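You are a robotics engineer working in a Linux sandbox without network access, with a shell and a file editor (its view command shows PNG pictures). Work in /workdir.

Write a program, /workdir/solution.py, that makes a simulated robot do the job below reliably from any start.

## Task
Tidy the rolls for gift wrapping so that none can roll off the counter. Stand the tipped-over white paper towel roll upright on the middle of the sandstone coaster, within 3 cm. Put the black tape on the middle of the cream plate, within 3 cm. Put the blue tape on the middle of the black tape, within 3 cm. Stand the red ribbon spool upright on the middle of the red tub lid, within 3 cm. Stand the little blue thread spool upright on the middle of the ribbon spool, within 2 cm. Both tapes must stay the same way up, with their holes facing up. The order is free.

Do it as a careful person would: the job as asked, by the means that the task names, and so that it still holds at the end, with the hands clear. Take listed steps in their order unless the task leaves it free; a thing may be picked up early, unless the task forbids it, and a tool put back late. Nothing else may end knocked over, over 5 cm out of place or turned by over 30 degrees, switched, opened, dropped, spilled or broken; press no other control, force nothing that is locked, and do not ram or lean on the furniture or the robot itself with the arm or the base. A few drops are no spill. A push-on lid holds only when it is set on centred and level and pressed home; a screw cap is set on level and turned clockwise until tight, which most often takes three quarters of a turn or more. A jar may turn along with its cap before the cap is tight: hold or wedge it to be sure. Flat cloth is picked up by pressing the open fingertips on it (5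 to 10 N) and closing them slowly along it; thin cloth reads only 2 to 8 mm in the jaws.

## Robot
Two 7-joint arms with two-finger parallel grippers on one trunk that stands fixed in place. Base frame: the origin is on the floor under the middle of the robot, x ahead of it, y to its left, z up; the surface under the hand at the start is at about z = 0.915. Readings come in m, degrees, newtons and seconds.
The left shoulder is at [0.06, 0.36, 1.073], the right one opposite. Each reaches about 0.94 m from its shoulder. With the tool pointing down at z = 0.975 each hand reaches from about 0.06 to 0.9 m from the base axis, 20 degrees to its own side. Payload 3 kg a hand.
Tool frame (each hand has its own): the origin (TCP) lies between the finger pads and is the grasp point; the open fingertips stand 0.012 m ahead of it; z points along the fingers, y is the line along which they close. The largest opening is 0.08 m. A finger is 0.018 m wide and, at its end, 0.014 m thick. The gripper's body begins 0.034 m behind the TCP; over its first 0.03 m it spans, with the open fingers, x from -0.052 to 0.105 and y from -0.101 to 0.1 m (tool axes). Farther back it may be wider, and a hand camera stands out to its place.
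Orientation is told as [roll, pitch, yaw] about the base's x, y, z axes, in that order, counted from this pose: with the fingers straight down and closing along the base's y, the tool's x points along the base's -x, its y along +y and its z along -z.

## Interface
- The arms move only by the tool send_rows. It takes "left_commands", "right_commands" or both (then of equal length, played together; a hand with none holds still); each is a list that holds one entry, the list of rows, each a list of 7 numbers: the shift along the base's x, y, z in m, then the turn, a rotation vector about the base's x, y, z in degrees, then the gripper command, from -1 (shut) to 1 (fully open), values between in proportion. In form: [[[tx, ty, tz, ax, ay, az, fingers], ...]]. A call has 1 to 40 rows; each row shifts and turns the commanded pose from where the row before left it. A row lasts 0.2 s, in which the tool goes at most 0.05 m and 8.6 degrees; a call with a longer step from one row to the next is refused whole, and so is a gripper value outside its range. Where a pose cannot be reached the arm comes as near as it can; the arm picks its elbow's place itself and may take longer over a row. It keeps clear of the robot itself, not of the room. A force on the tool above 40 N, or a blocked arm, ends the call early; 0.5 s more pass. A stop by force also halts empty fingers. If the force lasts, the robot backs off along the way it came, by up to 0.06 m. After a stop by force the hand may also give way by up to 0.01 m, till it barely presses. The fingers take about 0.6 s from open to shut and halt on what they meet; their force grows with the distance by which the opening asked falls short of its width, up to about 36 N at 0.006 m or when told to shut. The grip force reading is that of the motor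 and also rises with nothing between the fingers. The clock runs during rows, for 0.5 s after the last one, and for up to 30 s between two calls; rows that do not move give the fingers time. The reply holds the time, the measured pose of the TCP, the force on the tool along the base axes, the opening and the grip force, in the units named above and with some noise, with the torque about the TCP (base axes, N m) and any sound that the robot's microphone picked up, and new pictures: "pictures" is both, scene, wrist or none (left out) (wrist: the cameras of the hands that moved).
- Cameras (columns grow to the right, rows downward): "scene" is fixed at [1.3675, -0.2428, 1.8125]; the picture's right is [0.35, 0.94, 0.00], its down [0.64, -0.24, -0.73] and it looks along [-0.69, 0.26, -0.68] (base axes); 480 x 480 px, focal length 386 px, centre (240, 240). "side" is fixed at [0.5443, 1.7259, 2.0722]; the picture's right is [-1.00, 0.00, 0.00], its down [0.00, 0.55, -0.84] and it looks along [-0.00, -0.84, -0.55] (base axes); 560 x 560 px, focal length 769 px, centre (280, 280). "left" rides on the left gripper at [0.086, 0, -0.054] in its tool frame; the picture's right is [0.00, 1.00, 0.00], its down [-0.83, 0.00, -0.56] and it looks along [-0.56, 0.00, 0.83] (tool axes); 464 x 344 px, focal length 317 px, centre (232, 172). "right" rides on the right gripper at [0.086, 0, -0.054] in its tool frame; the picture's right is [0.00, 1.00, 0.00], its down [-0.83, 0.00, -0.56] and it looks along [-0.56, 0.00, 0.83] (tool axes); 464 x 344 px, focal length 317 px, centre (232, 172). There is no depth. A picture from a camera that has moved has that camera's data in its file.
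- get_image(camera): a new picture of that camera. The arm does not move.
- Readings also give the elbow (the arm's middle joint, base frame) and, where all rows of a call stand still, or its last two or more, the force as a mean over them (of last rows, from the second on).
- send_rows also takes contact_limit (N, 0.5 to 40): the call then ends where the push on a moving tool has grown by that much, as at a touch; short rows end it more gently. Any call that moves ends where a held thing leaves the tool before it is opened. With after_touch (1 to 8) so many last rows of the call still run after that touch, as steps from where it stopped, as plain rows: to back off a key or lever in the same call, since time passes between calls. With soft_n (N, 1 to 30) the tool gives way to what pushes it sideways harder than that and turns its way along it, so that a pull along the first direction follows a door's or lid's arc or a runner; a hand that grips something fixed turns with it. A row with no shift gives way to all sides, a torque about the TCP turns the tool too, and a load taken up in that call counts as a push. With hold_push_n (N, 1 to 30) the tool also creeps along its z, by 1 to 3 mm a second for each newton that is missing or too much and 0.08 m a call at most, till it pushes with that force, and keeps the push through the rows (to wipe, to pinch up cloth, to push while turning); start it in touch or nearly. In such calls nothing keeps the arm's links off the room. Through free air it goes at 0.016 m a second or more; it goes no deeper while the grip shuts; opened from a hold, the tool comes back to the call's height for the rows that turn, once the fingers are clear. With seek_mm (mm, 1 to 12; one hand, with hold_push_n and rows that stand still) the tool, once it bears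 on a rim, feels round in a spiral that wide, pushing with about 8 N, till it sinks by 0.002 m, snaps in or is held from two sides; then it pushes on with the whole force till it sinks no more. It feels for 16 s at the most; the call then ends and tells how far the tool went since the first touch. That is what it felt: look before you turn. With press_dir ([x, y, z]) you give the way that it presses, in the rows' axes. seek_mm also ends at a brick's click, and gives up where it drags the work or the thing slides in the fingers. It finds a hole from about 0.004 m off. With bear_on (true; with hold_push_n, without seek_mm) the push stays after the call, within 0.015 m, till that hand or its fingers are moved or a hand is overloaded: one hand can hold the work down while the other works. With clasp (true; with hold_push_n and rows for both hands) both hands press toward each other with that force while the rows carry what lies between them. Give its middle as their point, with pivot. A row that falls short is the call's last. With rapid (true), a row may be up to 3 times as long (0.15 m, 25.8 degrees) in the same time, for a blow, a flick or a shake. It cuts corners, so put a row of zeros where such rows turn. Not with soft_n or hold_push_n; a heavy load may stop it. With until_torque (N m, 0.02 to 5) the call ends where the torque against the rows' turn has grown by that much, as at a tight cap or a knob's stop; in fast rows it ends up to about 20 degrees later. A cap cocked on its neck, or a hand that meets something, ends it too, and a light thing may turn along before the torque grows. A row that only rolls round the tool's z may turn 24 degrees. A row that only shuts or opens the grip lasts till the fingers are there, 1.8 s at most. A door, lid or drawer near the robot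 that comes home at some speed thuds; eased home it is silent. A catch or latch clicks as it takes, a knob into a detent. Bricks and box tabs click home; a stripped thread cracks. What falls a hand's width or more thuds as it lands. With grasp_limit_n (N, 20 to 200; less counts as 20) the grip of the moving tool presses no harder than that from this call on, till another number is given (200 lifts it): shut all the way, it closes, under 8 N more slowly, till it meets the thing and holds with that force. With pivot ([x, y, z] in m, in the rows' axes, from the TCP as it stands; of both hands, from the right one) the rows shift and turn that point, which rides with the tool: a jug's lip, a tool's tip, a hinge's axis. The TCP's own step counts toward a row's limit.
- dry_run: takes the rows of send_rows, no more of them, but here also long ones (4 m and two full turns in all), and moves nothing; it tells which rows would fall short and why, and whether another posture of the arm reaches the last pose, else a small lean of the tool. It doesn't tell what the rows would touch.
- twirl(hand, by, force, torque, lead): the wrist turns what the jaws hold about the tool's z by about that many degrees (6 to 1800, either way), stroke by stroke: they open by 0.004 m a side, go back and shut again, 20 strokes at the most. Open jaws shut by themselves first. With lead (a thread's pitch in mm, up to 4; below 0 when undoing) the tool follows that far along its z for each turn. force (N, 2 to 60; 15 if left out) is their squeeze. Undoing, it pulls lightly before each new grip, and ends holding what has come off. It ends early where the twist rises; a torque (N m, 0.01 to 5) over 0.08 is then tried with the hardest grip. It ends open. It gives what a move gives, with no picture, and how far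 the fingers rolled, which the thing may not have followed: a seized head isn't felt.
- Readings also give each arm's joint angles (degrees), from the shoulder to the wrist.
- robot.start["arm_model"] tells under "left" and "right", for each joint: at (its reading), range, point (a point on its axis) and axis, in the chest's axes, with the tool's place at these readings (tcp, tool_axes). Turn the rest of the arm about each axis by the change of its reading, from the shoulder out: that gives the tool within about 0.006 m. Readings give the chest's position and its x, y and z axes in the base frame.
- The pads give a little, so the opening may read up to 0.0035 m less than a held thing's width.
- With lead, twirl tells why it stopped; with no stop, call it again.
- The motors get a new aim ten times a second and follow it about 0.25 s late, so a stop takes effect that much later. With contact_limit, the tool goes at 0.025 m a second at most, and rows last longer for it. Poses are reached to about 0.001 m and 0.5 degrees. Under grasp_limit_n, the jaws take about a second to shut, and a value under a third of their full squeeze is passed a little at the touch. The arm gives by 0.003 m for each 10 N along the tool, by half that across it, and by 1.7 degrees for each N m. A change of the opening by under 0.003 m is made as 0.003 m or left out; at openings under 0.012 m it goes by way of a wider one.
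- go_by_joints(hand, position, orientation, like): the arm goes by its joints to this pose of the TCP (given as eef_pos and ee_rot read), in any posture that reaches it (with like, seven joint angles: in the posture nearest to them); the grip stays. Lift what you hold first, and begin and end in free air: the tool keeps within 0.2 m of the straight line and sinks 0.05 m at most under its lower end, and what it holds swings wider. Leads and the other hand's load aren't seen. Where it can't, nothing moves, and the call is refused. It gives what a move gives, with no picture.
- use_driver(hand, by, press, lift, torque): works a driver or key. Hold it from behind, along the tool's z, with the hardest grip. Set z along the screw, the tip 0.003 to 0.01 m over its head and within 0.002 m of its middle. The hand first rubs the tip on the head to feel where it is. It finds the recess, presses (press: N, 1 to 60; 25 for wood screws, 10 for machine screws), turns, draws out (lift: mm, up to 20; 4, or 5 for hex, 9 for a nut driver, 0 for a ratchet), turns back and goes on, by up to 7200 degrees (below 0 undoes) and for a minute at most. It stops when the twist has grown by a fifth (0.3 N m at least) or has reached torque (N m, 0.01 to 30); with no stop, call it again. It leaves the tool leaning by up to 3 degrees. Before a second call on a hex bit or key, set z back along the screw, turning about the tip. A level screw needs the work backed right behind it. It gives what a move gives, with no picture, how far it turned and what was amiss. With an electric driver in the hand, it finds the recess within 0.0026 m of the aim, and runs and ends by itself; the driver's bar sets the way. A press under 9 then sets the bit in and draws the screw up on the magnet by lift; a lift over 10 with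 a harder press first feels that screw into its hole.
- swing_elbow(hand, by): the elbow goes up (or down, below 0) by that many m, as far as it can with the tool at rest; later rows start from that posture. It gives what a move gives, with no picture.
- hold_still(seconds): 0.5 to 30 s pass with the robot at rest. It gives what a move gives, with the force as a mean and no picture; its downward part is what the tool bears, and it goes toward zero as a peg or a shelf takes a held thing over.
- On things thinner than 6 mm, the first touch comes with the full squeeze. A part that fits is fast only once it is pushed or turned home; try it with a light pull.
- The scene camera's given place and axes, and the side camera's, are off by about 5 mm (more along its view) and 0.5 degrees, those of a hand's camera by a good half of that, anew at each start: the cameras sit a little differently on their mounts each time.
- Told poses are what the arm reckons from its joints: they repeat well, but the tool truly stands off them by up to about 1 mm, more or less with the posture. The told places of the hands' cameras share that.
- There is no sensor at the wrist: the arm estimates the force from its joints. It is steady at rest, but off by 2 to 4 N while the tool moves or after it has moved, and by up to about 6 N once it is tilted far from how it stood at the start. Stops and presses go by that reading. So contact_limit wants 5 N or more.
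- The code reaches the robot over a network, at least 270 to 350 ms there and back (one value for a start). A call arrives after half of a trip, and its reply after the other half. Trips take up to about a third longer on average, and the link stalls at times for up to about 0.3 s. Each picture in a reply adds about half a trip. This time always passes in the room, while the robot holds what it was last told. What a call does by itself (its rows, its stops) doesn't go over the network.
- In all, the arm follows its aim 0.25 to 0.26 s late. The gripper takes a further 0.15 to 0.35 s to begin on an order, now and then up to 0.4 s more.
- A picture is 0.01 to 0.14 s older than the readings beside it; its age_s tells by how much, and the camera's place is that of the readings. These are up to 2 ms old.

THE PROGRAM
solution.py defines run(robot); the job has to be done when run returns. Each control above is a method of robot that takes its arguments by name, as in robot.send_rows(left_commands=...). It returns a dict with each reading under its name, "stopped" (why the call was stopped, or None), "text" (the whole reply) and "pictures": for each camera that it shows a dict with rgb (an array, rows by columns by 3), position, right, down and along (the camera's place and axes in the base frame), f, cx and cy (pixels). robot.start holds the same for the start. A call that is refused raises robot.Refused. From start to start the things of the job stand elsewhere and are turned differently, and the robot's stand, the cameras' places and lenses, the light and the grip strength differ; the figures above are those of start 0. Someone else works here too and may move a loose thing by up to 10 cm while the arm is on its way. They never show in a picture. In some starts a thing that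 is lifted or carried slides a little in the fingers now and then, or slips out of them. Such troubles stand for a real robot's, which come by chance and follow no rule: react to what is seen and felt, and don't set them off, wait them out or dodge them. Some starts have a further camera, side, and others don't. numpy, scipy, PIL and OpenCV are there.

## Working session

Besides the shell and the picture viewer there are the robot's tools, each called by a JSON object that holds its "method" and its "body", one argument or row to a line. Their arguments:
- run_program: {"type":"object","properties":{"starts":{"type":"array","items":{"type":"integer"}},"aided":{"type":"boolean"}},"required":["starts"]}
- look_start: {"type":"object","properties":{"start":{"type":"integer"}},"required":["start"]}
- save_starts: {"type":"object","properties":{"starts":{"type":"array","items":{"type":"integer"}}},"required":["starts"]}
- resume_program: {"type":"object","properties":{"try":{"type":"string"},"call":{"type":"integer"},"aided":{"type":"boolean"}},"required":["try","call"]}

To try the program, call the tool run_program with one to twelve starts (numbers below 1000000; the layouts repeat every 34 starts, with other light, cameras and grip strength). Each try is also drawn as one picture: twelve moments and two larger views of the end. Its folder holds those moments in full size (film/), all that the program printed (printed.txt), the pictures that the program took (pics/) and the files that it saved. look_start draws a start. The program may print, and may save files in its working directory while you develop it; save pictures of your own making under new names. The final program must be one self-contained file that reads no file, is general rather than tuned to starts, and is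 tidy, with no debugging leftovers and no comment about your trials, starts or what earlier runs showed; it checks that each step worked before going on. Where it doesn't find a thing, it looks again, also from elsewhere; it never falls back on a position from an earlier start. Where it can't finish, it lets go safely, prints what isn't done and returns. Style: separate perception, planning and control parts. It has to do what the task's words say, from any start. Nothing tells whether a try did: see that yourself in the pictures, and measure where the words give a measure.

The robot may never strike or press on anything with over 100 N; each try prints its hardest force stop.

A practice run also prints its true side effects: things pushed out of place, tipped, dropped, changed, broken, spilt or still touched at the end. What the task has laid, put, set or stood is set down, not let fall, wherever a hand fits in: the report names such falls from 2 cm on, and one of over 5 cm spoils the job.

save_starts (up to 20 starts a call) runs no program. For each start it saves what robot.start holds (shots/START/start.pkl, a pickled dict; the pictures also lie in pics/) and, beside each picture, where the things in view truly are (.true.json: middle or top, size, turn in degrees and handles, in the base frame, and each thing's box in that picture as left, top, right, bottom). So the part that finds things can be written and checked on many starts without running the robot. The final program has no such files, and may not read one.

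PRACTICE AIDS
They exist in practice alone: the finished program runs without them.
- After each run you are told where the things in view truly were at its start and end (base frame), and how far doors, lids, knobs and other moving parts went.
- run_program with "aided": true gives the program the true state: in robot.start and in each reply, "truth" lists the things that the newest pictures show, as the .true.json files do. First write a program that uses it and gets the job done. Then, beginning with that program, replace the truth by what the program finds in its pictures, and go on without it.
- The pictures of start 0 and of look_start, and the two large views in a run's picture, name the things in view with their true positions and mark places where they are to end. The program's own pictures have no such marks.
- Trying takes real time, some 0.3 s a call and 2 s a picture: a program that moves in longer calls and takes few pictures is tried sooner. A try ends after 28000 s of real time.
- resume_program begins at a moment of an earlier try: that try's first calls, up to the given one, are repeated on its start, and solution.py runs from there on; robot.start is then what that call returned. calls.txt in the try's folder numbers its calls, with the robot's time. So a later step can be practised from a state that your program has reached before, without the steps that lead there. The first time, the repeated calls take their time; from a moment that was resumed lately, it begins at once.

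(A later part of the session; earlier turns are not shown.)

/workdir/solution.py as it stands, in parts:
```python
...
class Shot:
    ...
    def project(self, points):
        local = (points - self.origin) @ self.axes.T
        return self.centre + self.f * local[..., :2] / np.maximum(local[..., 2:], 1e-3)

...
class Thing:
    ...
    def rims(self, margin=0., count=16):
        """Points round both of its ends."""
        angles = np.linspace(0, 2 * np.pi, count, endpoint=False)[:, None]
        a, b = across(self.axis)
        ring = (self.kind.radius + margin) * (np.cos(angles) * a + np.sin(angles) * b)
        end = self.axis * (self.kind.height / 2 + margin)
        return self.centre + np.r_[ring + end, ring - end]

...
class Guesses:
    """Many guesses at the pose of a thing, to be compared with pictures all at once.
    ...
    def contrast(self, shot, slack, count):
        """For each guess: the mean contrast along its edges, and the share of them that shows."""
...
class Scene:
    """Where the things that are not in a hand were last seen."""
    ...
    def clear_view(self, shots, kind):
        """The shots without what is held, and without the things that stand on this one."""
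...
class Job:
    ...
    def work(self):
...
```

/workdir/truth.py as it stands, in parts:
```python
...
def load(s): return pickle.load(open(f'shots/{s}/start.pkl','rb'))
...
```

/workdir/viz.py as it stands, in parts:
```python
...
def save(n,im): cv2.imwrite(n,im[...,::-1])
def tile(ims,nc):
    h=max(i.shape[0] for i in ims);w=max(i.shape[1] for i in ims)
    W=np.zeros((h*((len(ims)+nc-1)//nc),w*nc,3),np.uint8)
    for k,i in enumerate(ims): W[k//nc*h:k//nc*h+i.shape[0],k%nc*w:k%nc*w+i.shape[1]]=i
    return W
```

```bash
cd /workdir && cat src/h_job.py
```

```text
# ======================================================================================
# The job
# ======================================================================================

@dataclass(frozen=True)
class Step:
    kind: Kind
    base: Kind
    tolerance: float

    def __str__(self):
        return f'the {self.kind.name} upright on the middle of the {self.base.name}'


STEPS = (Step(BLACK_TAPE, PLATE, 0.03), Step(BLUE_TAPE, BLACK_TAPE, 0.03), Step(RIBBON, LID, 0.03),
         Step(THREAD, RIBBON, 0.02), Step(ROLL, COASTER, 0.03))
ATTEMPTS = 7

# Poses (x, y, z, pitch, yaw) of the left hand; the right hand takes their mirror images.
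SURVEY = ((0.44, 0.21, 1.40, 20, -10), (0.43, 0.58, 1.40, 20, 0), (0.58, 0.64, 1.36, 15, -65),
          (0.77, 0.58, 1.34, 38, -145), (0.79, 0.28, 1.35, 38, -172), (0.60, 0.42, 1.36, 10, -110),
          (0.56, 0.22, 1.36, 5, -30))
REST = (0.40, 0.52, 1.36, 10, 0)
COUNTER_MIDDLE, COUNTER_EXTENT = np.array([0.62, 0., COUNTER_Z]), (0.42, 0.8)


def mirrored(hand, x, y, z, pitch, yaw):
    return Pose.from_reading([x, SIDE[hand] * y, z], [0, pitch, SIDE[hand] * yaw])


class Job:
    def __init__(self, robot):
        self.rig = Rig(robot)
        self.cameras, self.scene = Cameras(self.rig), Scene(self.rig)
        self.things = self.scene.things
        self.planner = None
        self.lost = set()

    # ---- Looking -----------------------------------------------------------------------

    def sweep(self, take):
        """Shots of the whole counter, taken with both hands well above everything on it."""
        self.rig.move_both({hand: self.rig.pose(hand).at_height(1.35) for hand in HANDS})
        shots = []
        for pose in SURVEY:
            self.rig.move_both({hand: mirrored(hand, *pose) for hand in HANDS})
            shots += [take(hand) for hand in HANDS]
        self.rig.move_both({hand: mirrored(hand, *REST) for hand in HANDS})
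        for hand in HANDS:
            self.rig.raise_elbow(hand)
        return shots + [take(camera) for camera in self.cameras.fixed]

    def survey(self):
        shots = self.cameras.calibrated(self.sweep(self.cameras.raw))
        from_hands = [shot for shot in shots if shot.camera in HANDS]
        for kind in (PLATE, COASTER, LID) + MOVABLE:
            if not self.scene.find(kind, from_hands, COUNTER_MIDDLE, COUNTER_EXTENT):
                self.lost.add(kind)
        self.planner = Planner(self.rig, Clutter(Relief(shots, self.things.values())), self.things)

    def look_at(self, target, hands=HANDS, seen_from=()):
        """A shot of the target by the nearer of these hands, in a list; empty if neither can."""
        for hand in sorted(hands, key=lambda hand: -SIDE[hand] * target.centre[1]):
            pose = self.planner.viewpoint(hand, target, seen_from=seen_from)
            if pose:
                self.go(hand, pose)
                return self.cameras.take([hand])
        return []

    def find_again(self, kind, near=None):
        """Look for a thing from several sides of where it should be, and then everywhere."""
        self.things.pop(kind, None)
        if near:
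            spot = Thing(kind, np.r_[near.centre[:2], COUNTER_Z + 0.03])
            shots = []
            for extent in (None, 0.16, 0.32):
                shots += self.look_at(spot, seen_from=[shot.origin for shot in shots])
                if extent and self.scene.find(kind, shots, spot.centre, extent):
                    self.scene.look_closely(kind, shots)
                    return
        self.rest()
        shots = self.sweep(lambda camera: self.cameras.take([camera])[0])
        if not self.scene.find(kind, shots, COUNTER_MIDDLE, COUNTER_EXTENT):
            raise Setback(f'the {kind.name} is nowhere to be seen')
        self.scene.look_closely(kind, shots)

    def sight(self, kind, cameras):
        """Where a thing is now. If it has moved, it is followed for as long as it still does."""
        for _ in range(8):
            before = self.things[kind]
            seen = self.scene.track(kind, self.cameras.take(cameras))
            if not seen:
                self.lost.add(kind)
                raise Setback(f'the {kind.name} is not where it was')
            if gap(seen.centre, before.centre) < 0.005:
                break
        return seen

    # ---- Moving ------------------------------------------------------------------------

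    def go(self, hand, pose):
        cost, waypoints, _ = self.planner.route(hand, pose, FULL_OPENING)
        if cost > BARRED:
            raise Setback(f'the {hand} hand has no clear way')
        self.rig.move(hand, waypoints)

    def rest(self, hands=HANDS):
        for hand in hands:
            pose = mirrored(hand, *REST)
            if np.linalg.norm(self.rig.pose(hand).p - pose.p) > 0.02:
                self.rig.move(hand, self.planner.route(hand, pose, FULL_OPENING)[1])
                self.rig.raise_elbow(hand)

    def pick(self, hand, kind, grasp):
        rig, planned = self.rig, self.things[kind]
        rig.jaws[hand] = grasp.opening
        self.go(hand, grasp.back(grasp.look_from))
        for distance in (grasp.pause_at, None):
            seen = self.sight(kind, [hand])
            aimed = grasp.following(planned, seen)
            shift, swing = grasp.pose.step_to(aimed.pose)
            if np.linalg.norm(shift) > 0.015 or np.linalg.norm(swing) > 8:
                rig.move(hand, [grasp.back(grasp.look_from)])
                raise Setback(f'the {kind.name} has moved')
            rig.move(hand, [aimed.back(distance or grasp.pause_at - 0.008)], rig.CAREFUL)
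        blocked = rig.feel(hand, aimed.pose, 8) and np.linalg.norm(rig.pose(hand).p - aimed.pose.p) > 0.005
        if not blocked:
            rig.set_jaws(hand, 0.)
        if blocked or not rig.holds(hand, kind):
            rig.set_jaws(hand, grasp.opening)
            rig.move(hand, [aimed.back(grasp.look_from)], rig.CAREFUL)
            self.lost.add(kind)
            raise Setback(f'the jaws did not get hold of the {kind.name}')
        rig.loads[hand] = self.things.pop(kind).into_tool(rig.pose(hand))
        rig.move(hand, [rig.pose(hand).shifted(UP * LIFT)], rig.CAREFUL)

    def carry(self, hand, seat):
        """Bring the load upright to just above the seat. Returns False if there is no way."""
        cost, _, waypoints = self.planner.best_release(hand, self.rig.loads[hand], seat, FULL_OPENING)
        if cost < BARRED:
            self.rig.move(hand, waypoints)
        return cost < BARRED

    def hover(self, hand, seat, height):
        pose = stood_on(self.rig.pose(hand), self.rig.loads[hand], seat)
        self.rig.move(hand, [pose.shifted(UP * height)], self.rig.CAREFUL)

    def straighten(self, hand, seat):
        """The roll falls over if it is let go aslant, so its lean in the jaws is measured."""
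        for _ in range(3):
            load = self.scene.in_hand(hand, self.cameras.take([*HANDS, *self.cameras.fixed]))
            if not load:
                return
            self.rig.loads[hand] = load
            upright = load.out_of_tool(self.rig.pose(hand)).lean < 2.5
            self.hover(hand, seat, LIFT)
            if upright:
                return

    def line_up(self, hand, base):
        """Bring the load close over the middle of the base, wherever that is by then."""
        for _ in range(4):
            seat = self.things[base].seat
            if not self.carry(hand, seat):
                raise Setback(f'the {base.name} cannot be reached with this grasp')
            if self.rig.loads[hand].kind is ROLL:
                self.straighten(hand, seat)
            for height, cameras in ((0.015, [*HANDS, *self.cameras.fixed]), (None, HANDS)):
                now = self.sight(base, cameras).seat
                if gap(now, seat) > 0.015:
                    self.hover(hand, seat, LIFT)
                    break
                if not height:
                    return now
                self.hover(hand, now, height)
        raise Setback(f'the {base.name} keeps moving')

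    def set_down(self, hand, seat):
        """Lower the load until it is felt to stand, let go and draw back."""
        rig, kind = self.rig, self.rig.loads[hand].kind
        down = stood_on(rig.pose(hand), rig.loads[hand], seat)
        touched = False
        for _ in range(3):
            before = rig.pose(hand).p[2]
            touched = rig.feel(hand, down.shifted(-UP * 0.016), 6)
            height = rig.pose(hand).p[2]
            if not touched or height < down.p[2] + 0.003 or before - height < 0.003:
                break
        if not touched:
            rig.move(hand, [down.shifted(UP * LIFT)], rig.CAREFUL)
            raise Setback(f'nothing was felt under the {kind.name}')
        self.let_go(hand)
        self.things[kind] = Thing(kind, seat + UP * kind.height / 2)
        rig.move(hand, [backed(rig.pose(hand), 0.06)], rig.CAREFUL)
        self.withdraw(hand, 0.06)

    def let_go(self, hand):
        kind, self.rig.loads[hand] = self.rig.loads[hand].kind, None
        self.rig.set_jaws(hand, 0.05 if kind.core else min(FULL_OPENING, 2 * kind.radius + 0.03))

    def withdraw(self, hand, by):
        """Draw an empty hand back by about this much, along the tool or upward."""
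        pose = self.rig.pose(hand)
        goals = [backed(pose, by), backed(pose, by / 2).shifted(UP * by), pose.shifted(UP * by)]
        costs = self.planner.reach(hand, self.rig.posture(hand), [[pose, goal] for goal in goals],
                                   (2,), 2, self.rig.opening(hand))[1]
        self.rig.move(hand, [goals[np.argmin(costs + [0, 2, 4])]], self.rig.LADEN)

    def put_aside(self, hand):
        """Stand the load on the open counter, or failing that lower it where it is."""
        rig = self.rig
        held = rig.loads[hand].out_of_tool(rig.pose(hand))
        for spot in self.planner.free_spots(held.kind, held.centre):
            if self.carry(hand, spot):
                if held.kind is ROLL:
                    self.straighten(hand, spot)
                return self.set_down(hand, spot)
        rig.feel(hand, rig.pose(hand).shifted(UP * (COUNTER_Z - 0.01 - held.centre[2] + held.half_height)), 6)
        self.abandon(hand)

    def abandon(self, hand):
        """Open a hand whose load has slipped, or has been lowered just anywhere."""
        held = self.rig.loads[hand].out_of_tool(self.rig.pose(hand))
        self.let_go(hand)
        self.withdraw(hand, 0.08)
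        self.things[held.kind] = held
        self.lost.add(held.kind)

    # ---- Deciding ----------------------------------------------------------------------

    def done(self, step):
        thing, base = self.things.get(step.kind), self.things.get(step.base)
        return bool(thing and base and not self.lost & {step.kind, step.base} and thing.lean < 10
                    and rests_on(thing, base) and gap(thing.centre, base.centre) < 0.7 * step.tolerance)

    def in_the_way(self, step):
        """A thing that has to go first, because it lies on the one to be moved or on its place."""
        thing, goal = self.things[step.kind], Thing(step.kind, self.things[step.base].seat + UP * step.kind.height / 2)
        others = [self.things[kind] for kind in MOVABLE if kind in self.things and kind not in (step.kind, step.base)]
        blocking = [another for another in others if rests_on(another, thing) or (
            another.centre[2] > goal.centre[2] - step.kind.height / 2 and distance_from(goal, another.rims()).min() < 0)]
        return max(blocking, key=lambda another: another.centre[2], default=None)

    def move_aside(self, thing, toward):
        for spot in self.planner.free_spots(thing.kind, toward):
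            plan = self.planner.transfer(thing, spot)
            if plan:
                self.pick(plan.hand, thing.kind, plan.grasp)
                return self.put_aside(plan.hand) if not self.carry(plan.hand, spot) else self.set_down(plan.hand, spot)
        raise Setback(f'there is no way to move the {thing.kind.name}')

    def attempt(self, step):
        for kind in (step.base, step.kind):
            if kind in self.lost:
                self.find_again(kind, self.things.get(kind))
                self.lost.discard(kind)
        if self.done(step):
            return
        thing, base = self.things[step.kind], self.things[step.base]
        self.rest()
        blocker = self.in_the_way(step)
        if blocker:
            return self.move_aside(blocker, blocker.centre)
        plan = self.planner.transfer(thing, base.seat)
        if not plan:
            return self.move_aside(thing, (thing.centre + base.centre) / 2)
        hand, watcher = plan.hand, other(plan.hand)
        view = self.planner.viewpoint(watcher, base, plan.postures)
        if view:
            self.go(watcher, view)
        self.pick(hand, step.kind, plan.grasp)
        self.set_down(hand, self.line_up(hand, step.base))
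        self.sight(step.kind, HANDS)

    def recover(self):
        """After a setback, leave no hand holding anything."""
        for hand in HANDS:
            try:
                if self.rig.loads[hand]:
                    self.rig.check_load(hand)
                    self.put_aside(hand)
            except Setback:
                if self.rig.loads[hand]:
                    self.abandon(hand)

    def inspect(self):
        """Look at each finished pile once more."""
        for steps in (STEPS[4:], STEPS[2:4], STEPS[:2]):
            steps = [step for step in steps if self.done(step)]
            if not steps:
                continue
            shots = self.look_at(self.things[steps[0].kind]) + self.cameras.take(self.cameras.fixed)
            for kind in [step.kind for step in reversed(steps)] + [steps[0].base]:
                covered = kind is BLACK_TAPE and len(steps) > 1
                if not covered and not self.scene.track(kind, shots):
                    self.lost.add(kind)

    def next_step(self, tries):
        """The first step that is not done, unless it or one that it builds on was given up."""
        for step in STEPS:
            founded = all(self.done(earlier) for earlier in STEPS if earlier.kind is step.base)
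            if not self.done(step) and founded and tries[step] < ATTEMPTS:
                return step
        return None

    def work(self):
        self.survey()
        tries, inspected = dict.fromkeys(STEPS, 0), False
        while (step := self.next_step(tries)) or not inspected:
            inspected = step is None
            try:
                if step:
                    tries[step] += 1
                    self.attempt(step)
                else:
                    self.rest()
                    self.inspect()
            except (Setback, self.rig.robot.Refused) as setback:
                print(f'{self.rig.reading["time_s"]:.0f} s: {setback}')
                self.recover()
        self.rest()


def run(robot):
    job = Job(robot)
    try:
        job.work()
    except (Setback, robot.Refused) as setback:
        print(f'Stopping: {setback}')
    for step in STEPS:
        print(f'{"Done" if job.done(step) else "NOT done"}: {step}')
```

```bash
cd /workdir && cat runs/006_start1/log.txt | cut -c1-230 | head -150; ls runs/006_start1 runs/006_start1/pics | head -30; cat truth.py viz.py
```

```text
   1.7   #1 send_ lr 4 [ 530.   271.1 1349.2] [0. 0. 0.] q [6, -9, 4, 88, 1, 102, 10] F [-0.5 -0.6  1. ] w 79.9/0 
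   3.8   #2 send_ lr 6 [ 439.8  210.8 1401.2] [ 0.  19.7 -9.9] q [10, -1, 9, 66, 4, 134, 12] F [-0.7  0.   1.4] w 79.9/0 
   7.8   #5 send_ lr 10 [ 429.3  579.4 1400.2] [ 0.  20.3 -0.2] q [-10, 2, -15, 63, -11, 132, -32] F [ 0.5 -1.5  0.2] w 79.9/0 
  12.0   #8 send_ lr 10 [ 580.9  640.5 1359.6] [ -0.4  15.  -65.1] q [-15, 17, -11, 53, -12, 110, -94] F [0.9 0.7 0.1] w 79.9/0 
  16.7   #11 send_ lr 12 [ 770.9  580.5 1339.9] [   0.3   37.8 -145.1] q [-15, 18, 0, 69, -14, 58, -156] F [0.6 0.6 0.3] w 79.9/0 
  20.6   #14 send_ lr 8 [ 790.5  278.8 1351. ] [  -0.1   38.  -171.9] q [-1, 16, 12, 71, -16, 58, -158] F [ 0.2 -1.2  0.1] w 79.9/0 
  24.6   #17 send_ lr 10 [ 598.3  420.1 1360.4] [   0.4   10.1 -109.8] q [-6, 0, 3, 77, -9, 99, -114] F [ 0.5 -0.7  1.5] w 79.9/0 
  29.3   #20 send_ lr 12 [ 559.9  219.5 1359.7] [ -0.4   5.  -30.1] q [6, 5, 11, 68, -2, 112, -14] F [ 1.1 -1.4 -0.7] w 79.9/0 
  34.0   #23 send_ lr 9 [ 401.2  520.3 1359.8] [-0.1  9.8  0. ] q [-11, -20, -9, 94, -7, 114, -21] F [-1.4 -0.3  0.9] w 79.9/0 
  35.2   #24 swing l 0 [ 401.2  520.2 1359.8] [-0.1  9.8  0. ] q [-11, -20, -9, 94, -7, 114, -21] F [-1.4 -0.4  0.8] w 79.9/0 
  36.4   #25 swing r 0 [ 400.  -520.6 1359.5] [ 0.  10.3  0.3] q [-9, -20, -10, 94, -7, 115, -21] F [ 1.2 -2.8 -0.1] w 79.9/0 
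  36.4   find plate [left right left right] -> <plate [321.5 121.1 924. ] lean0 b0 q1.00 w3.86 err[ 0.5 -0.9  0. ] tilt0> 0.1s
  36.4   find coaster [left right left right] -> <coaster [ 719.6 -218.6  918.5] lean0 b0 q0.90 w3.68 err[-1.4 -0.6  0.5] tilt0> 0.1s
  36.4   find tub lid [left right left right] -> <tub lid [ 712.3  582.1 1013. ] lean0 b0 q0.82 w1.69 err[-0.7 -1.9  0. ] tilt0> 0.2s
  36.4   find black tape [left right left right] -> <black tape [ 329.  -251.7  939. ] lean0 b0 q0.62 w1.49 err[ 0.  -0.7  0. ] tilt0> 0.4s
  36.4   find blue tape [left right left right] -> <blue tape [577.1 258.2 927.5] lean0 b0 q1.00 w4.68 err[ 1.1 -0.8  0.5] tilt0> 0.2s
  36.4   find ribbon spool [left right left right] -> <ribbon spool [367.9 308.7 935. ] lean0 b0 q0.96 w2.42 err[ 0.9 -0.3  0. ] tilt0> 2.9s
  36.4   find thread spool [left right left right] -> <thread spool [474.9 349.3 931. ] lean0 b0 q0.78 w2.38 err[ 0.9 -0.7  0. ] tilt0> 7.1s
  36.4   find paper towel roll [left right left right] -> <paper towel roll [ 768.7 -377.5  950. ] lean90 b166 q0.92 w3.92 err[-0.3  0.5 -1. ] tilt90> 3.8s
  36.4 attempt black tape
  36.4   transfer <black tape [ 329.  -251.7  939. ] lean0 b0 q0.62 w1.49 err[ 0.  -0.7  0. ] tilt0> [321.5 121.1 921.5] -> <plan 10 left g[ 283.9 -235.3  944. ][   0.    0. -110.] r[293.9  81.8 950.5][  0.   0. -35.] q[ 17. -25. 
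  36.4   viewpoint right <plate [321.5 121.1 924. ] lean0 b0 q1.00 w3.86 err[ 0.5 -0.9  0. ] tilt0> -> <[ 486.9 -346.5 1338.3][  0.  -19.8 109.5]> 0.2s
  59.5   #28 send_ r 16 [ 486.7 -346.4 1339. ] [  0.3 -19.7 109.5] q [14, -15, -18, 95, 14, 107, -109] F [-0.9 -2.2 -0.7] w 79.9/0 
  59.5 pick left black tape 
  65.0   #29 send_ l 22 [ 283.3 -234.8 1043.3] [   0.2    0.3 -110.2] q [35, 21, 39, 100, -14, 64, -32] F [-1.6  0.5  1.2] w 58.1/0 
  65.0   track black tape [left] -> <black tape [ 329.  -252.7  939. ] lean0 b0 q0.76 w0.61 err[-0.  -1.7  0. ] tilt0> 0.0s
  67.3   #31 send_ l 4 [ 284.3 -236.2  988.5] [   0.3    0.2 -110.1] q [36, 24, 37, 104, -18, 58, -30] F [-0.8 -0.7  2.7] w 58.1/0 
  67.3   track black tape [left] -> <black tape [ 329.2 -252.5  939. ] lean0 b0 q0.50 w0.27 err[ 0.2 -1.5  0. ] tilt0> 0.1s
  69.8   #33 send_ l 1 [ 284.4 -236.   980.9] [  -0.6   -0.3 -109.6] q [36, 25, 37, 104, -17, 57, -30] F [ 0.  -0.6  2.1] w 58.1/0 
  72.8   #34 send_ l 10 [ 283.8 -235.5  944.6] [  -0.1    0.2 -110.1] q [37, 28, 36, 106, -20, 53, -28] F [ 0.5 -0.2  0.9] w 58.1/0 
  74.5   #35 send_ l 1 [ 283.7 -235.6  944.9] [   0.3    0.1 -110.1] q [37, 28, 36, 106, -20, 53, -28] F [0.  1.1 1. ] w 17.8/38 
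  76.0   #36 send_ l 3 [ 283.9 -235.7  974.2] [   0.2    0.1 -110.1] q [36, 25, 37, 105, -18, 56, -29] F [ 0.  -0.7 -2.2] w 17.8/38 
  76.0 line_up left plate
  76.0   best_release left <black tape [-0.2 48.5  6.2] lean0 b72 q0.50 w0.27 err[-328.2  298.5 -962.8] tilt0> -> [6.516 <[293.4  81.6 951.4][  0.3   0.1 -35.1]> [<[ 283.9 -235.7  981.4][   0.2    0.1 -110.1]> <[288.6 -77.1 981.4]
  80.6   #37 send_ l 15 [293.9  81.2 981.7] [  0.4   0.  -34.9] q [23, -28, 29, 158, 17, 48, 2] F [-0.6 -1.9  0. ] w 17.5/38 
  80.6   track plate [left right scene side] -> None 0.1s
  80.6 SETBACK in line_up the plate is not where it was
  80.6 SETBACK in attempt the plate is not where it was
  80.6 put_aside left
  80.6   best_release left <black tape [-0.2 48.5  6.2] lean0 b72 q0.50 w0.27 err[-319.2  -71.5 -969.8] tilt0> -> [2.263 <[ 291.7 -105.6  944.9][  0.3   0.1 -94.9]> [<[ 293.9   81.2 1014.9][  0.4   0.  -34.9]> <[ 292.8  -12.2 1014
  87.7   #42 send_ l 16 [ 291.1 -106.   974.3] [  0.1   0.  -95. ] q [30, 3, 34, 131, -2, 47, -30] F [-0.1 -0.5  0. ] w 17.5/38 
  87.7 set_down left [ 340. -110.  915.]
  90.6   #43 send_ l 12 [ 291.9 -104.9  944.7] [  0.5   0.4 -95. ] q [30, 6, 33, 132, -6, 43, -27] F [ 0.1  0.8 -0.7] w 17.5/38 stopped in row 10 (left hand): the force on the tool changed by as much as was asked; the commanded po
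  92.1   #44 send_ l 1 [ 292.  -105.2  944.8] [  0.5   0.4 -95. ] q [30, 7, 33, 132, -6, 43, -27] F [0.1 1.  1.5] w 49.7/0 
  93.8   #45 send_ l 4 [ 291.5 -105.6 1005. ] [  0.4   0.4 -95. ] q [30, 0, 34, 129, -1, 51, -31] F [0.6 0.  0.7] w 49.7/0 
  95.4   #46 send_ l 3 [ 291.4 -105.6 1064.6] [  0.5   0.3 -94.9] q [30, -5, 33, 125, 3, 60, -33] F [ 2.2 -1.3  2.7] w 49.7/0 
  95.4 attempt black tape
  95.4 find_again plate <plate [321.5 121.1 924. ] lean0 b0 q1.00 w3.86 err[ 0.5 -0.9  0. ] tilt0>
  95.4   viewpoint left <plate [321.5 121.1 945. ] lean0 b0 q1.00 w0.00 err[ 0.5 -0.9 21. ] tilt0> -> <[ 295.9  243.9 1294.7][ -0.    7.9 -78.2]> 0.2s
  99.0   #47 send_ l 12 [ 295.2  243.2 1294.9] [ -0.1   7.6 -78.5] q [22, -46, 5, 125, -3, 106, -54] F [ 0.  -0.1  0.4] w 49.7/0 
  99.0   viewpoint left <plate [321.5 121.1 945. ] lean0 b0 q1.00 w0.00 err[ 0.5 -0.9 21. ] tilt0> -> <[ 343.6   -5.5 1282.9][-21.5  20.4 166. ]> 0.2s
 104.5   #49 send_ l 18 [ 344.    -5.1 1282.6] [-21.7  20.7 165.8] q [48, -16, 14, 108, -25, 91, -129] F [0.7 1.3 0.7] w 49.7/0 
 104.5   find plate [left left] -> <plate [322.1 120.7 924. ] lean0 b0 q1.00 w1.69 err[ 1.1 -1.3  0. ] tilt0> 0.0s
 104.5   look_closely plate [left left] -> None 0.0s
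 111.7   #51 send_ l 28 [ 400.3  521.8 1360.4] [ 0.2 10.1  0.2] q [-5, -20, -13, 94, -8, 115, -19] F [ 0.3 -0.9 -0.3] w 49.7/0 
 112.9   #52 swing l 0 [ 400.4  521.4 1360.6] [ 0.3 10.1  0. ] q [-4, -20, -13, 94, -8, 115, -20] F [ 0.4 -0.6 -0.4] w 49.7/0 
 117.2   #53 send_ r 16 [ 400.5 -520.1 1359.5] [-0.1 10.1 -0.1] q [-9, -20, -10, 94, -7, 115, -20] F [-0.2  1.2  0.3] w 79.9/0 
 118.5   #54 swing r 0 [ 400.2 -519.9 1359.6] [ 0.  10.1  0.1] q [-9, -20, -10, 94, -7, 115, -20] F [-0.7  1.   0.3] w 79.9/0 
 118.5   transfer <black tape [ 340. -110.  939.] lean0 b0 q1.00 w0.00 err[ 1. -2.  0.] tilt0> [322.1 120.7 921.5] -> <plan 8 right g[ 376.8 -140.9  944. ][ 0.  0. 50.] r[365.6 100.4 950.5][ 0.  0. 65.] q[ 25.  11.  32. 125.  -9. 
 118.5   viewpoint left <plate [322.1 120.7 924. ] lean0 b0 q1.00 w1.69 err[ 1.1 -1.3  0. ] tilt0> -> <[ 287.4  581.7 1335.5][ -0.  -18.1 -85.7]> 0.2s
 123.8   #55 send_ l 14 [ 287.1  581.1 1335.9] [  0.  -18.3 -85.7] q [14, -45, -37, 107, -8, 114, -102] F [-0.3 -1.2  1.2] w 49.7/0 
 123.8 pick right black tape 
 127.8   #56 send_ r 14 [ 376.  -140.4 1044.8] [ 0.1 -0.1 50.1] q [18, -28, 16, 150, 9, 58, -23] F [-1.6 -2.1  0.9] w 58.1/0 
 127.8   track black tape [right] -> <black tape [ 338.6 -107.8  939. ] lean0 b0 q0.69 w0.54 err[-0.4  0.2  0. ] tilt0> 0.0s
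 130.2   #58 send_ r 4 [ 375.2 -139.2  989.6] [ 0.2 -0.1 50. ] q [18, -23, 18, 154, 9, 48, -22] F [ 0.5 -1.8  1.7] w 58.1/0 
 130.2   track black tape [right] -> <black tape [ 338.6 -108.6  939. ] lean0 b0 q0.71 w0.42 err[-0.4 -0.6  0. ] tilt0> 0.0s
 131.9   #60 send_ r 1 [ 375.5 -139.   981. ] [ 0.   0.4 50. ] q [18, -22, 18, 155, 9, 46, -22] F [-1.1 -0.9  1.5] w 58.1/0 
 134.8   #61 send_ r 10 [ 375.5 -139.1  943.8] [-0.3 -0.2 50. ] q [17, -17, 19, 157, 8, 39, -21] F [ 1.5 -0.6  0.8] w 58.1/0 
 136.5   #62 send_ r 1 [ 375.4 -139.1  943.8] [-0.2 -0.2 50.1] q [17, -17, 19, 157, 8, 39, -21] F [ 0.4 -0.8  0.8] w 18.6/38 
 138.0   #63 send_ r 3 [ 375.4 -139.4  974. ] [-0.5 -0.2 50. ] q [18, -21, 18, 156, 9, 44, -21] F [-0.4 -1.3 -3.4] w 18.6/38 
 138.0 line_up right plate
 138.0   best_release right <black tape [ 0.2 47.8  4.6] lean0 b-135 q0.71 w0.42 err[-339.8  156.8 -964.4] tilt0> -> [6.401 <[365.5 100.7 950.3][-0.2 -0.2 65. ]> [<[ 375.4 -139.4  980.3][-0.5 -0.2 50. ]> <[370.4 -19.4 980.3][-0.4 
 141.5   #64 send_ r 11 [365.5 100.4 979.7] [ 0.4 -0.1 64.8] q [26, 8, 31, 124, -5, 49, -5] F [-0.1 -0.9 -0.5] w 18.6/38 
 141.5   track plate [left right scene side] -> None 0.0s
 141.5 SETBACK in line_up the plate is not where it was
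 141.5 SETBACK in attempt the plate is not where it was
 141.5 put_aside right
 141.5   best_release right <black tape [ 0.2 47.8  4.6] lean0 b-135 q0.71 w0.42 err[-323.8  -73.2 -971.4] tilt0> -> [2.470 <[ 383.3 -130.2  943.8][-0.2 -0.2 64.8]> [<[ 365.5  100.4 1013.8][ 0.4 -0.1 64.8]> <[ 374.4  -14.9 1013.8]
 148.1   #69 send_ r 14 [ 383.2 -130.6  973.6] [-0.4 -0.4 64.8] q [17, -19, 19, 154, 9, 44, -36] F [-0.8  0.2 -1.1] w 17.8/38 
 148.1 set_down right [ 340. -110.  915.]
 150.9   #70 send_ r 12 [ 384.3 -130.4  944.8] [-0.3 -0.4 64.8] q [16, -15, 20, 155, 8, 38, -35] F [-1.4 -2.5  1. ] w 17.8/38 stopped in row 10 (right hand): the force on the tool changed by as much as was asked; the commanded pos
 152.4   #71 send_ r 1 [ 384.3 -130.3  944.9] [-0.4 -0.4 64.9] q [16, -15, 20, 155, 8, 38, -35] F [-1.4 -2.   2.2] w 50.0/0 
 154.1   #72 send_ r 4 [ 383.4 -130.8 1005.2] [-0.4 -0.4 64.9] q [17, -23, 18, 152, 9, 50, -36] F [-0.7 -2.4 -1.8] w 50.0/0 
 155.7   #73 send_ r 3 [ 382.5 -131.  1065. ] [-0.4 -0.4 64.9] q [18, -28, 17, 147, 9, 60, -37] F [ 0.4 -1.  -0.4] w 50.0/0 
 155.7 attempt black tape
 155.7 find_again plate <plate [322.1 120.7 924. ] lean0 b0 q1.00 w1.69 err[ 1.1 -1.3  0. ] tilt0>
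 155.7   viewpoint left <plate [322.1 120.7 945. ] lean0 b0 q1.00 w0.00 err[ 1.1 -1.3 21. ] tilt0> -> <[ 371.2  246.3 1296.3][  -0.     6.7 -111.4]> 0.2s
 158.8   #74 send_ l 10 [ 371.6  246.6 1296.7] [   0.2    6.8 -111.4] q [24, -38, 0, 121, -7, 97, -88] F [-0.6 -0.5  1.3] w 49.7/0 
 158.8   viewpoint left <plate [322.1 120.7 945. ] lean0 b0 q1.00 w0.00 err[ 1.1 -1.3 21. ] tilt0> -> <[ 450.2   94.4 1407.7][  0.   13.3 168.4]> 0.2s
 163.0   #76 send_ l 12 [ 450.3   94.6 1407.3] [ -0.2  13.  168.4] q [43, -15, -4, 87, -7, 95, -155] F [-0.1  0.5  0.5] w 49.7/0 
 163.0   find plate [left left] -> <plate [322.6 120.  924. ] lean0 b0 q1.00 w1.69 err[ 1.6 -2.   0. ] tilt0> 0.0s
 163.0   look_closely plate [left left] -> None 0.0s
 170.4   #78 send_ l 28 [ 400.3  520.1 1359.5] [-0.2 10.3  0.2] q [-5, -20, -13, 94, -8, 115, -19] F [-0.2 -0.5  1.6] w 49.7/0 
 171.7   #79 swing l 0 [ 400.1  519.8 1359.6] [-0.1 10.3  0. ] q [-5, -20, -13, 94, -8, 115, -19] F [-0.3 -0.8  1.7] w 49.7/0 
 175.5   #80 send_ r 14 [ 400.2 -520.7 1360.8] [ 0.2 10.1 -0.2] q [-11, -20, -9, 94, -7, 115, -21] F [ 0.1  0.6 -0.3] w 50.0/0 
 176.8   #81 swing r 0 [ 400.9 -520.2 1360.1] [-0.2 10.2 -0.1] q [-10, -20, -9, 94, -7, 115, -21] F [-0.9 -0.4  1.1] w 50.0/0 
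 176.8   transfer <black tape [ 340. -110.  939.] lean0 b0 q1.00 w0.00 err[-2.  0.  0.] tilt0> [322.6 120.  921.5] -> <plan 9 right g[ 376.8 -140.9  944. ][ 0.  0. 50.] r[366.1  99.7 950.5][ 0.  0. 65.] q[ 23.  12.  34. 125.  -9. 
 176.8   viewpoint left <plate [322.6 120.  924. ] lean0 b0 q1.00 w1.69 err[ 1.6 -2.   0. ] tilt0> -> <[ 287.5  581.7 1335.5][ -0.  -18.2 -85.6]> 0.2s
 182.2   #82 send_ l 14 [ 287.6  582.  1334.9] [  0.1 -18.2 -85.3] q [14, -45, -37, 107, -8, 114, -102] F [ 0.2 -2.1  1.1] w 49.7/0 
 182.2 pick right black tape 
 186.1   #83 send_ r 14 [ 376.8 -140.5 1044. ] [ 0.   0.1 50.3] q [15, -28, 19, 150, 10, 58, -24] F [-0.2 -1.9  0.4] w 57.8/0 
 186.1   track black tape [right] -> <black tape [ 342. -110.  939.] lean0 b0 q0.80 w0.65 err[-0. -0.  0.] tilt0> 0.0s
 188.4   #85 send_ r 4 [ 379.  -141.1  988.8] [ 0.1  0.  49.7] q [15, -22, 20, 154, 10, 48, -23] F [-1.9 -0.9  0.9] w 57.8/0 
 188.4   track black tape [right] -> <black tape [ 341.5 -110.5  939. ] lean0 b0 q0.73 w0.42 err[-0.5 -0.5  0. ] tilt0> 0.0s
 190.1   #87 send_ r 1 [ 378.  -141.4  981.4] [ 0.1  0.  50.3] q [15, -22, 20, 155, 10, 46, -24] F [-1.2 -0.5  2.6] w 57.8/0 
 193.0   #88 send_ r 10 [ 378.3 -141.5  944.4] [ 0.1  0.  49.8] q [14, -17, 21, 157, 10, 39, -22] F [-0.4 -0.6  0.2] w 57.8/0 
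 194.9   #89 send_ r 1 [ 378.3 -141.5  944.6] [-0.1 -0.1 49.7] q [14, -17, 21, 157, 10, 39, -22] F [ 0.  -1.2  0.1] w 20.5/38 
 196.4   #90 send_ r 3 [ 378.1 -141.   974.8] [-0.3 -0.1 49.8] q [15, -21, 20, 155, 10, 45, -23] F [-0.4 -0.8 -4.2] w 20.5/38 
 196.4 line_up right plate
 196.4   best_release right <black tape [ 0.2 48.1  5.5] lean0 b-135 q0.73 w0.42 err[-341.8  159.1 -963.5] tilt0> -> [6.105 <[366.2  99.7 951.1][-0.1 -0.1 64.8]> [<[ 378.1 -141.   981.1][-0.3 -0.1 49.8]> <[372.2 -20.7 981.1][-0.2 
 199.9   #91 send_ r 11 [366.  100.2 980. ] [-0.1 -0.2 64.7] q [24, 8, 33, 124, -6, 49, -4] F [-1.1 -1.7 -1.6] w 20.5/38 
 199.9   track plate [left right scene side] -> None 0.0s
 199.9 SETBACK in line_up the plate is not where it was
 199.9 SETBACK in attempt the plate is not where it was
 199.9 put_aside right
 199.9   best_release right <black tape [ 0.2 48.1  5.5] lean0 b-135 q0.73 w0.42 err[-323.8  -70.9 -969.5] tilt0> -> [2.491 <[ 383.6 -130.4  944.6][-0.1 -0.1 64.7]> [<[ 366.   100.2 1014.6][-0.1 -0.2 64.7]> <[ 374.8  -15.1 1014.6]
 206.4   #96 send_ r 14 [ 383.8 -131.7  975.6] [-0.1  0.  64.8] q [14, -19, 22, 154, 10, 45, -37] F [-1.6 -1.1 -0.6] w 20.3/38 
 206.4 set_down right [ 340. -110.  915.]
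 209.2   #97 send_ r 12 [ 384.5 -131.   944.6] [ 0.1  0.  64.8] q [14, -15, 22, 155, 9, 39, -36] F [-1.   1.4 -3.3] w 20.5/38 stopped in row 10 (right hand): the force on the tool changed by as much as was asked; the commanded pos
 210.8   #98 send_ r 1 [ 384.5 -131.   944.8] [ 0.1  0.  64.8] q [14, -15, 22, 155, 9, 39, -36] F [-1.3  1.  -0.8] w 50.5/0 
 212.5   #99 send_ r 4 [ 384.2 -130.3 1005.3] [ 0.1 -0.1 64.8] q [15, -23, 20, 151, 10, 50, -37] F [-0.6  0.3 -0.4] w 50.5/0 
 213.9   #100 send_ r 3 [ 384.6 -131.1 1065.3] [ 0.1 -0.1 64.8] q [15, -28, 19, 146, 10, 61, -38] F [ 1.9 -0.6 -0.8] w 50.5/0 
 213.9 attempt black tape
 213.9 find_again plate <plate [322.6 120.  924. ] lean0 b0 q1.00 w1.69 err[ 1.6 -2.   0. ] tilt0>
 213.9   viewpoint left <plate [322.6 120.  945. ] lean0 b0 q1.00 w0.00 err[ 1.6 -2.  21. ] tilt0> -> <[ 371.4  246.2 1296.4][  -0.     6.7 -111.1]> 0.2s
 217.1   #101 send_ l 10 [ 371.   246.4 1295.8] [   0.1    7.  -111. ] q [24, -38, 0, 121, -7, 97, -88] F [ 0.3 -0.8 -0.6] w 49.7/0 
 217.1   viewpoint left <plate [322.6 120.  945. ] lean0 b0 q1.00 w0.00 err[ 1.6 -2.  21. ] tilt0> -> <[ 450.2   94.1 1407.6][  0.   13.4 168.5]> 0.2s
 221.2   #103 send_ l 12 [ 450.5   94.2 1407.6] [ -0.2  13.  168. ] q [42, -14, -4, 87, -7, 96, -155] F [-0.5 -0.4 -0.3] w 49.7/0 
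 221.2   find plate [left left] -> <plate [322.5 119.9 924. ] lean0 b0 q1.00 w1.69 err[ 1.5 -2.1  0. ] tilt0> 0.0s
 221.2   look_closely plate [left left] -> None 0.0s
 228.7   #105 send_ l 28 [ 399.6  520.6 1360.4] [ 0.1 10.1  0.4] q [-5, -20, -13, 94, -8, 115, -19] F [-0.4 -0.7  0.7] w 49.7/0 
 229.8   #106 swing l 0 [ 399.5  520.4 1360.5] [ 0.1 10.1  0.3] q [-5, -20, -13, 94, -8, 115, -19] F [-0.4 -0.8  0.9] w 49.7/0 
 233.7   #107 send_ r 14 [ 399.6 -520.6 1360.5] [0.2 9.8 0. ] q [-14, -20, -6, 94, -6, 114, -22] F [0.  1.2 0.5] w 50.5/0 
 234.9   #108 swing r 0 [ 400.  -520.1 1360.3] [0.  9.9 0.2] q [-14, -20, -6, 94, -6, 114, -22] F [0.2 0.8 0.8] w 50.5/0 
 234.9   transfer <black tape [ 340. -110.  939.] lean0 b0 q1.00 w0.00 err[-2.  1.  0.] tilt0> [322.5 119.9 921.5] -> <plan 9 left g[ 388. -110.  944.][  0.   0. -90.] r[368.8 132.3 950.5][  0.   0. -75.] q[ 21. -18.  17. 157.   8
 234.9   viewpoint right <plate [322.5 119.9 924. ] lean0 b0 q1.00 w1.69 err[ 1.5 -2.1  0. ] tilt0> -> <[ 287.5 -341.7 1335.5][  0.  -18.2  85.7]> 0.2s
 240.0   #109 send_ r 14 [ 287.8 -342.2 1335.5] [  0.1 -18.1  85.3] q [11, -54, -11, 124, 10, 106, -78] F [-0.2 -1.3 -0.3] w 50.5/0 
 240.0 pick left black tape 
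 245.3   #110 send_ l 21 [ 388.6 -110.4 1043.2] [ -0.2   0.1 -90. ] q [30, 7, 26, 115, -3, 59, -33] F [-0.1 -0.2  2. ] w 57.5/0 
 245.3   track black tape [left] -> <black tape [ 342.2 -113.1  939. ] lean0 b0 q0.64 w0.49 err[ 0.2 -2.1  0. ] tilt0> 0.0s
 247.6   #112 send_ l 4 [ 390.4 -112.9  988.7] [  0.   -0.4 -90. ] q [30, 11, 26, 118, -6, 51, -31] F [-1.9 -0.9  2. ] w 57.5/0 
 247.6   track black tape [left] -> <black tape [ 342.5 -113.   939. ] lean0 b0 q0.57 w0.33 err[ 0.5 -2.   0. ] tilt0> 0.0s
 249.2   #114 send_ l 1 [ 390.6 -113.   982.2] [  0.3   0.  -90. ] q [30, 12, 26, 119, -7, 51, -30] F [-0.5 -1.1  1.5] w 57.5/0 
 252.1   #115 send_ l 10 [ 390.7 -113.3  943.7] [ -0.2   0.2 -90. ] q [31, 16, 25, 120, -9, 47, -29] F [-0.2  0.1  0.7] w 57.5/0 
 253.8   #116 send_ l 1 [ 390.7 -113.1  943.7] [ -0.1   0.3 -90. ] q [31, 16, 25, 120, -9, 47, -29] F [-0.1 -0.5  1. ] w 18.4/38 
 255.3   #117 send_ l 3 [ 390.7 -112.4  973.3] [ -0.1   0.2 -90. ] q [30, 13, 26, 119, -7, 50, -30] F [-0.1 -1.1 -2.9] w 18.4/38 
 255.3 line_up left plate
 255.3   best_release left <black tape [  0.1 -48.2   4.8] lean0 b-18 q0.57 w0.33 err[-343.9   65.8 -964.2] tilt0> -> [6.470 <[364.1  95.7 950.2][  -0.1    0.3 -120. ]> [<[ 390.7 -112.4  980.2][ -0.1   0.2 -90. ]> <[377.4  -8.4 98
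 258.9   #118 send_ l 11 [363.7  94.3 980.1] [  -0.3    0.2 -120. ] q [25, -18, 17, 152, 7, 46, -84] F [-0.2 -1.4 -1. ] w 18.4/38 
 258.9   track plate [left right scene side] -> None 0.1s
runs/006_start1:
calls.txt
film
film.png
log.pkl
log.txt
pics
printed.txt
solution.py

runs/006_start1/pics:
000_left.json
000_left.png
000_right.json
000_right.png
000_scene.json
000_scene.png
000_side.json
000_side.png
003_left.json
003_left.png
004_right.json
004_right.png
007_left.json
007_left.png
008_right.json
008_right.png
010_left.json
010_left.png
011_right.json
import json,glob,pickle,numpy as np
def truth(s):
    T={}
    for f in sorted(glob.glob(f'shots/{s}/pics/*.true.json')):
        for t in json.load(open(f))['things']:
            k=t['name']
            if k in T and np.linalg.norm(np.array(T[k]['centre'])-t['centre'])>1e-4:
                k=k+'#%d'%int(t['centre'][2]*100)
            T.setdefault(k,dict(t,cams=[]))['cams'].append(f.split('_')[-1].split('.')[0])
    return T
def load(s): return pickle.load(open(f'shots/{s}/start.pkl','rb'))
def survey(s,run='005'):
    L=pickle.load(open(f'runs/{run}_start{s}/log.pkl','rb'))
    return L[0][1],[(h,r) for t,r in L if t=='survey' for h in ('left','right')]
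import numpy as np,cv2
from truth import *
def proj(p,P):
    d=np.asarray(P,float)-p['position']
    z=d@p['along']
    return np.stack([p['cx']+p['f']*(d@p['right'])/z,p['cy']+p['f']*(d@p['down'])/z],-1)
def ortho(p,z,x0,x1,y0,y1,res=0.002):
    xs=np.arange(x1,x0,-res); ys=np.arange(y1,y0,-res)
    X,Y=np.meshgrid(xs,ys,indexing='ij')
    uv=proj(p,np.stack([X,Y,np.full_like(X,z)],-1)).astype(np.float32)
    return cv2.remap(p['rgb'],uv[...,0]-.5,uv[...,1]-.5,cv2.INTER_LINEAR)
def save(n,im): cv2.imwrite(n,im[...,::-1])
def tile(ims,nc):
    h=max(i.shape[0] for i in ims);w=max(i.shape[1] for i in ims)
    W=np.zeros((h*((len(ims)+nc-1)//nc),w*nc,3),np.uint8)
    for k,i in enumerate(ims): W[k//nc*h:k//nc*h+i.shape[0],k%nc*w:k%nc*w+i.shape[1]]=i
    return W
```

```bash
cd /workdir && cat > rp.py <<'EOF'
"""Offline helpers on logged runs."""
import pickle,glob,numpy as np,cv2,importlib.util,sys
from viz import save,tile
def log(run,s):
    d=glob.glob(f'runs/{run}_start{s}')[0]; L=[]
    with open(d+'/log.pkl','rb') as f:
        while True:
            try: L.append(pickle.load(f))
            except EOFError: break
    return d,L
def decode(d,n,r):
    r=dict(r); P={}
    for c,p in r.get('pictures',{}).items():
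        fs=glob.glob(f'{d}/pics/{n:03d}_{c}.png')
        im=cv2.imread(fs[0]) if fs else cv2.imdecode(p['rgb'],1)
        P[c]=dict(p,rgb=np.ascontiguousarray(im[...,::-1]))
    r['pictures']=P; return r
class Stop(BaseException): pass
class Replay:
    class Refused(Exception): pass
    def __init__(s,run,st,upto):
        s.d,s.L=log(run,st); s.by={e[0]:e for e in s.L}; s.n=0; s.upto=upto
        s.start=decode(s.d,0,s.L[0][3])
    def __getattr__(s,name):
        def call(**k):
            s.n+=1
            if s.n>s.upto: raise Stop()
            if s.n not in s.by: raise s.Refused('x')
            n,nm,kk,r=s.by[s.n]
            if nm!=name or kk.get('camera')!=k.get('camera'): print('DIVERGED',s.n,nm,name); raise Stop()
            return decode(s.d,n,r)
        return call
def module(path):
    src=open(path).read().split('# ---- development logging')[0]
    import types; m=types.ModuleType('solm'); sys.modules['solm']=m; exec(compile(src,path,'exec'),m.__dict__); return m
EOF
cat > t1.py <<'EOF'
from rp import *
S=module('runs/006_start1/solution.py')
R=Replay('006',1,41)
job=S.Job(R)
keep=[]
o=S.Scene.track
def tr(self,kind,shots):
    keep.append((kind,shots,self.clear_view(shots,kind),self.things[kind])); return o(self,kind,shots)
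S.Scene.track=tr
try: job.work()
except Stop: pass
kind,shots,cl,known=keep[-1]
ims=[]
for sh in cl:
    g=S.Guesses(kind,known.centre[None],known.axis[None],np.zeros(1))
    print(sh.camera,g.contrast(sh,0.003,48))
    im=sh.rgb.copy(); im[sh.usable==0]=im[sh.usable==0]//2+np.uint8([100,0,0])
    for p in sh.project(known.rims(count=32)[:32]): cv2.circle(im,tuple(p.astype(int).tolist()),1,(0,255,0),-1)
    ims.append(im)
save('/tmp/a.png',tile(ims,2))
EOF
time python t1.py
```

```text
81 s: the plate is not where it was
left (array([0.]), array([0.]))
right (array([0.]), array([0.]))
scene (array([0.]), array([0.]))
side (array([0.]), array([0.]))
real	0m21.208s
user	0m20.495s
sys	0m0.243s
```

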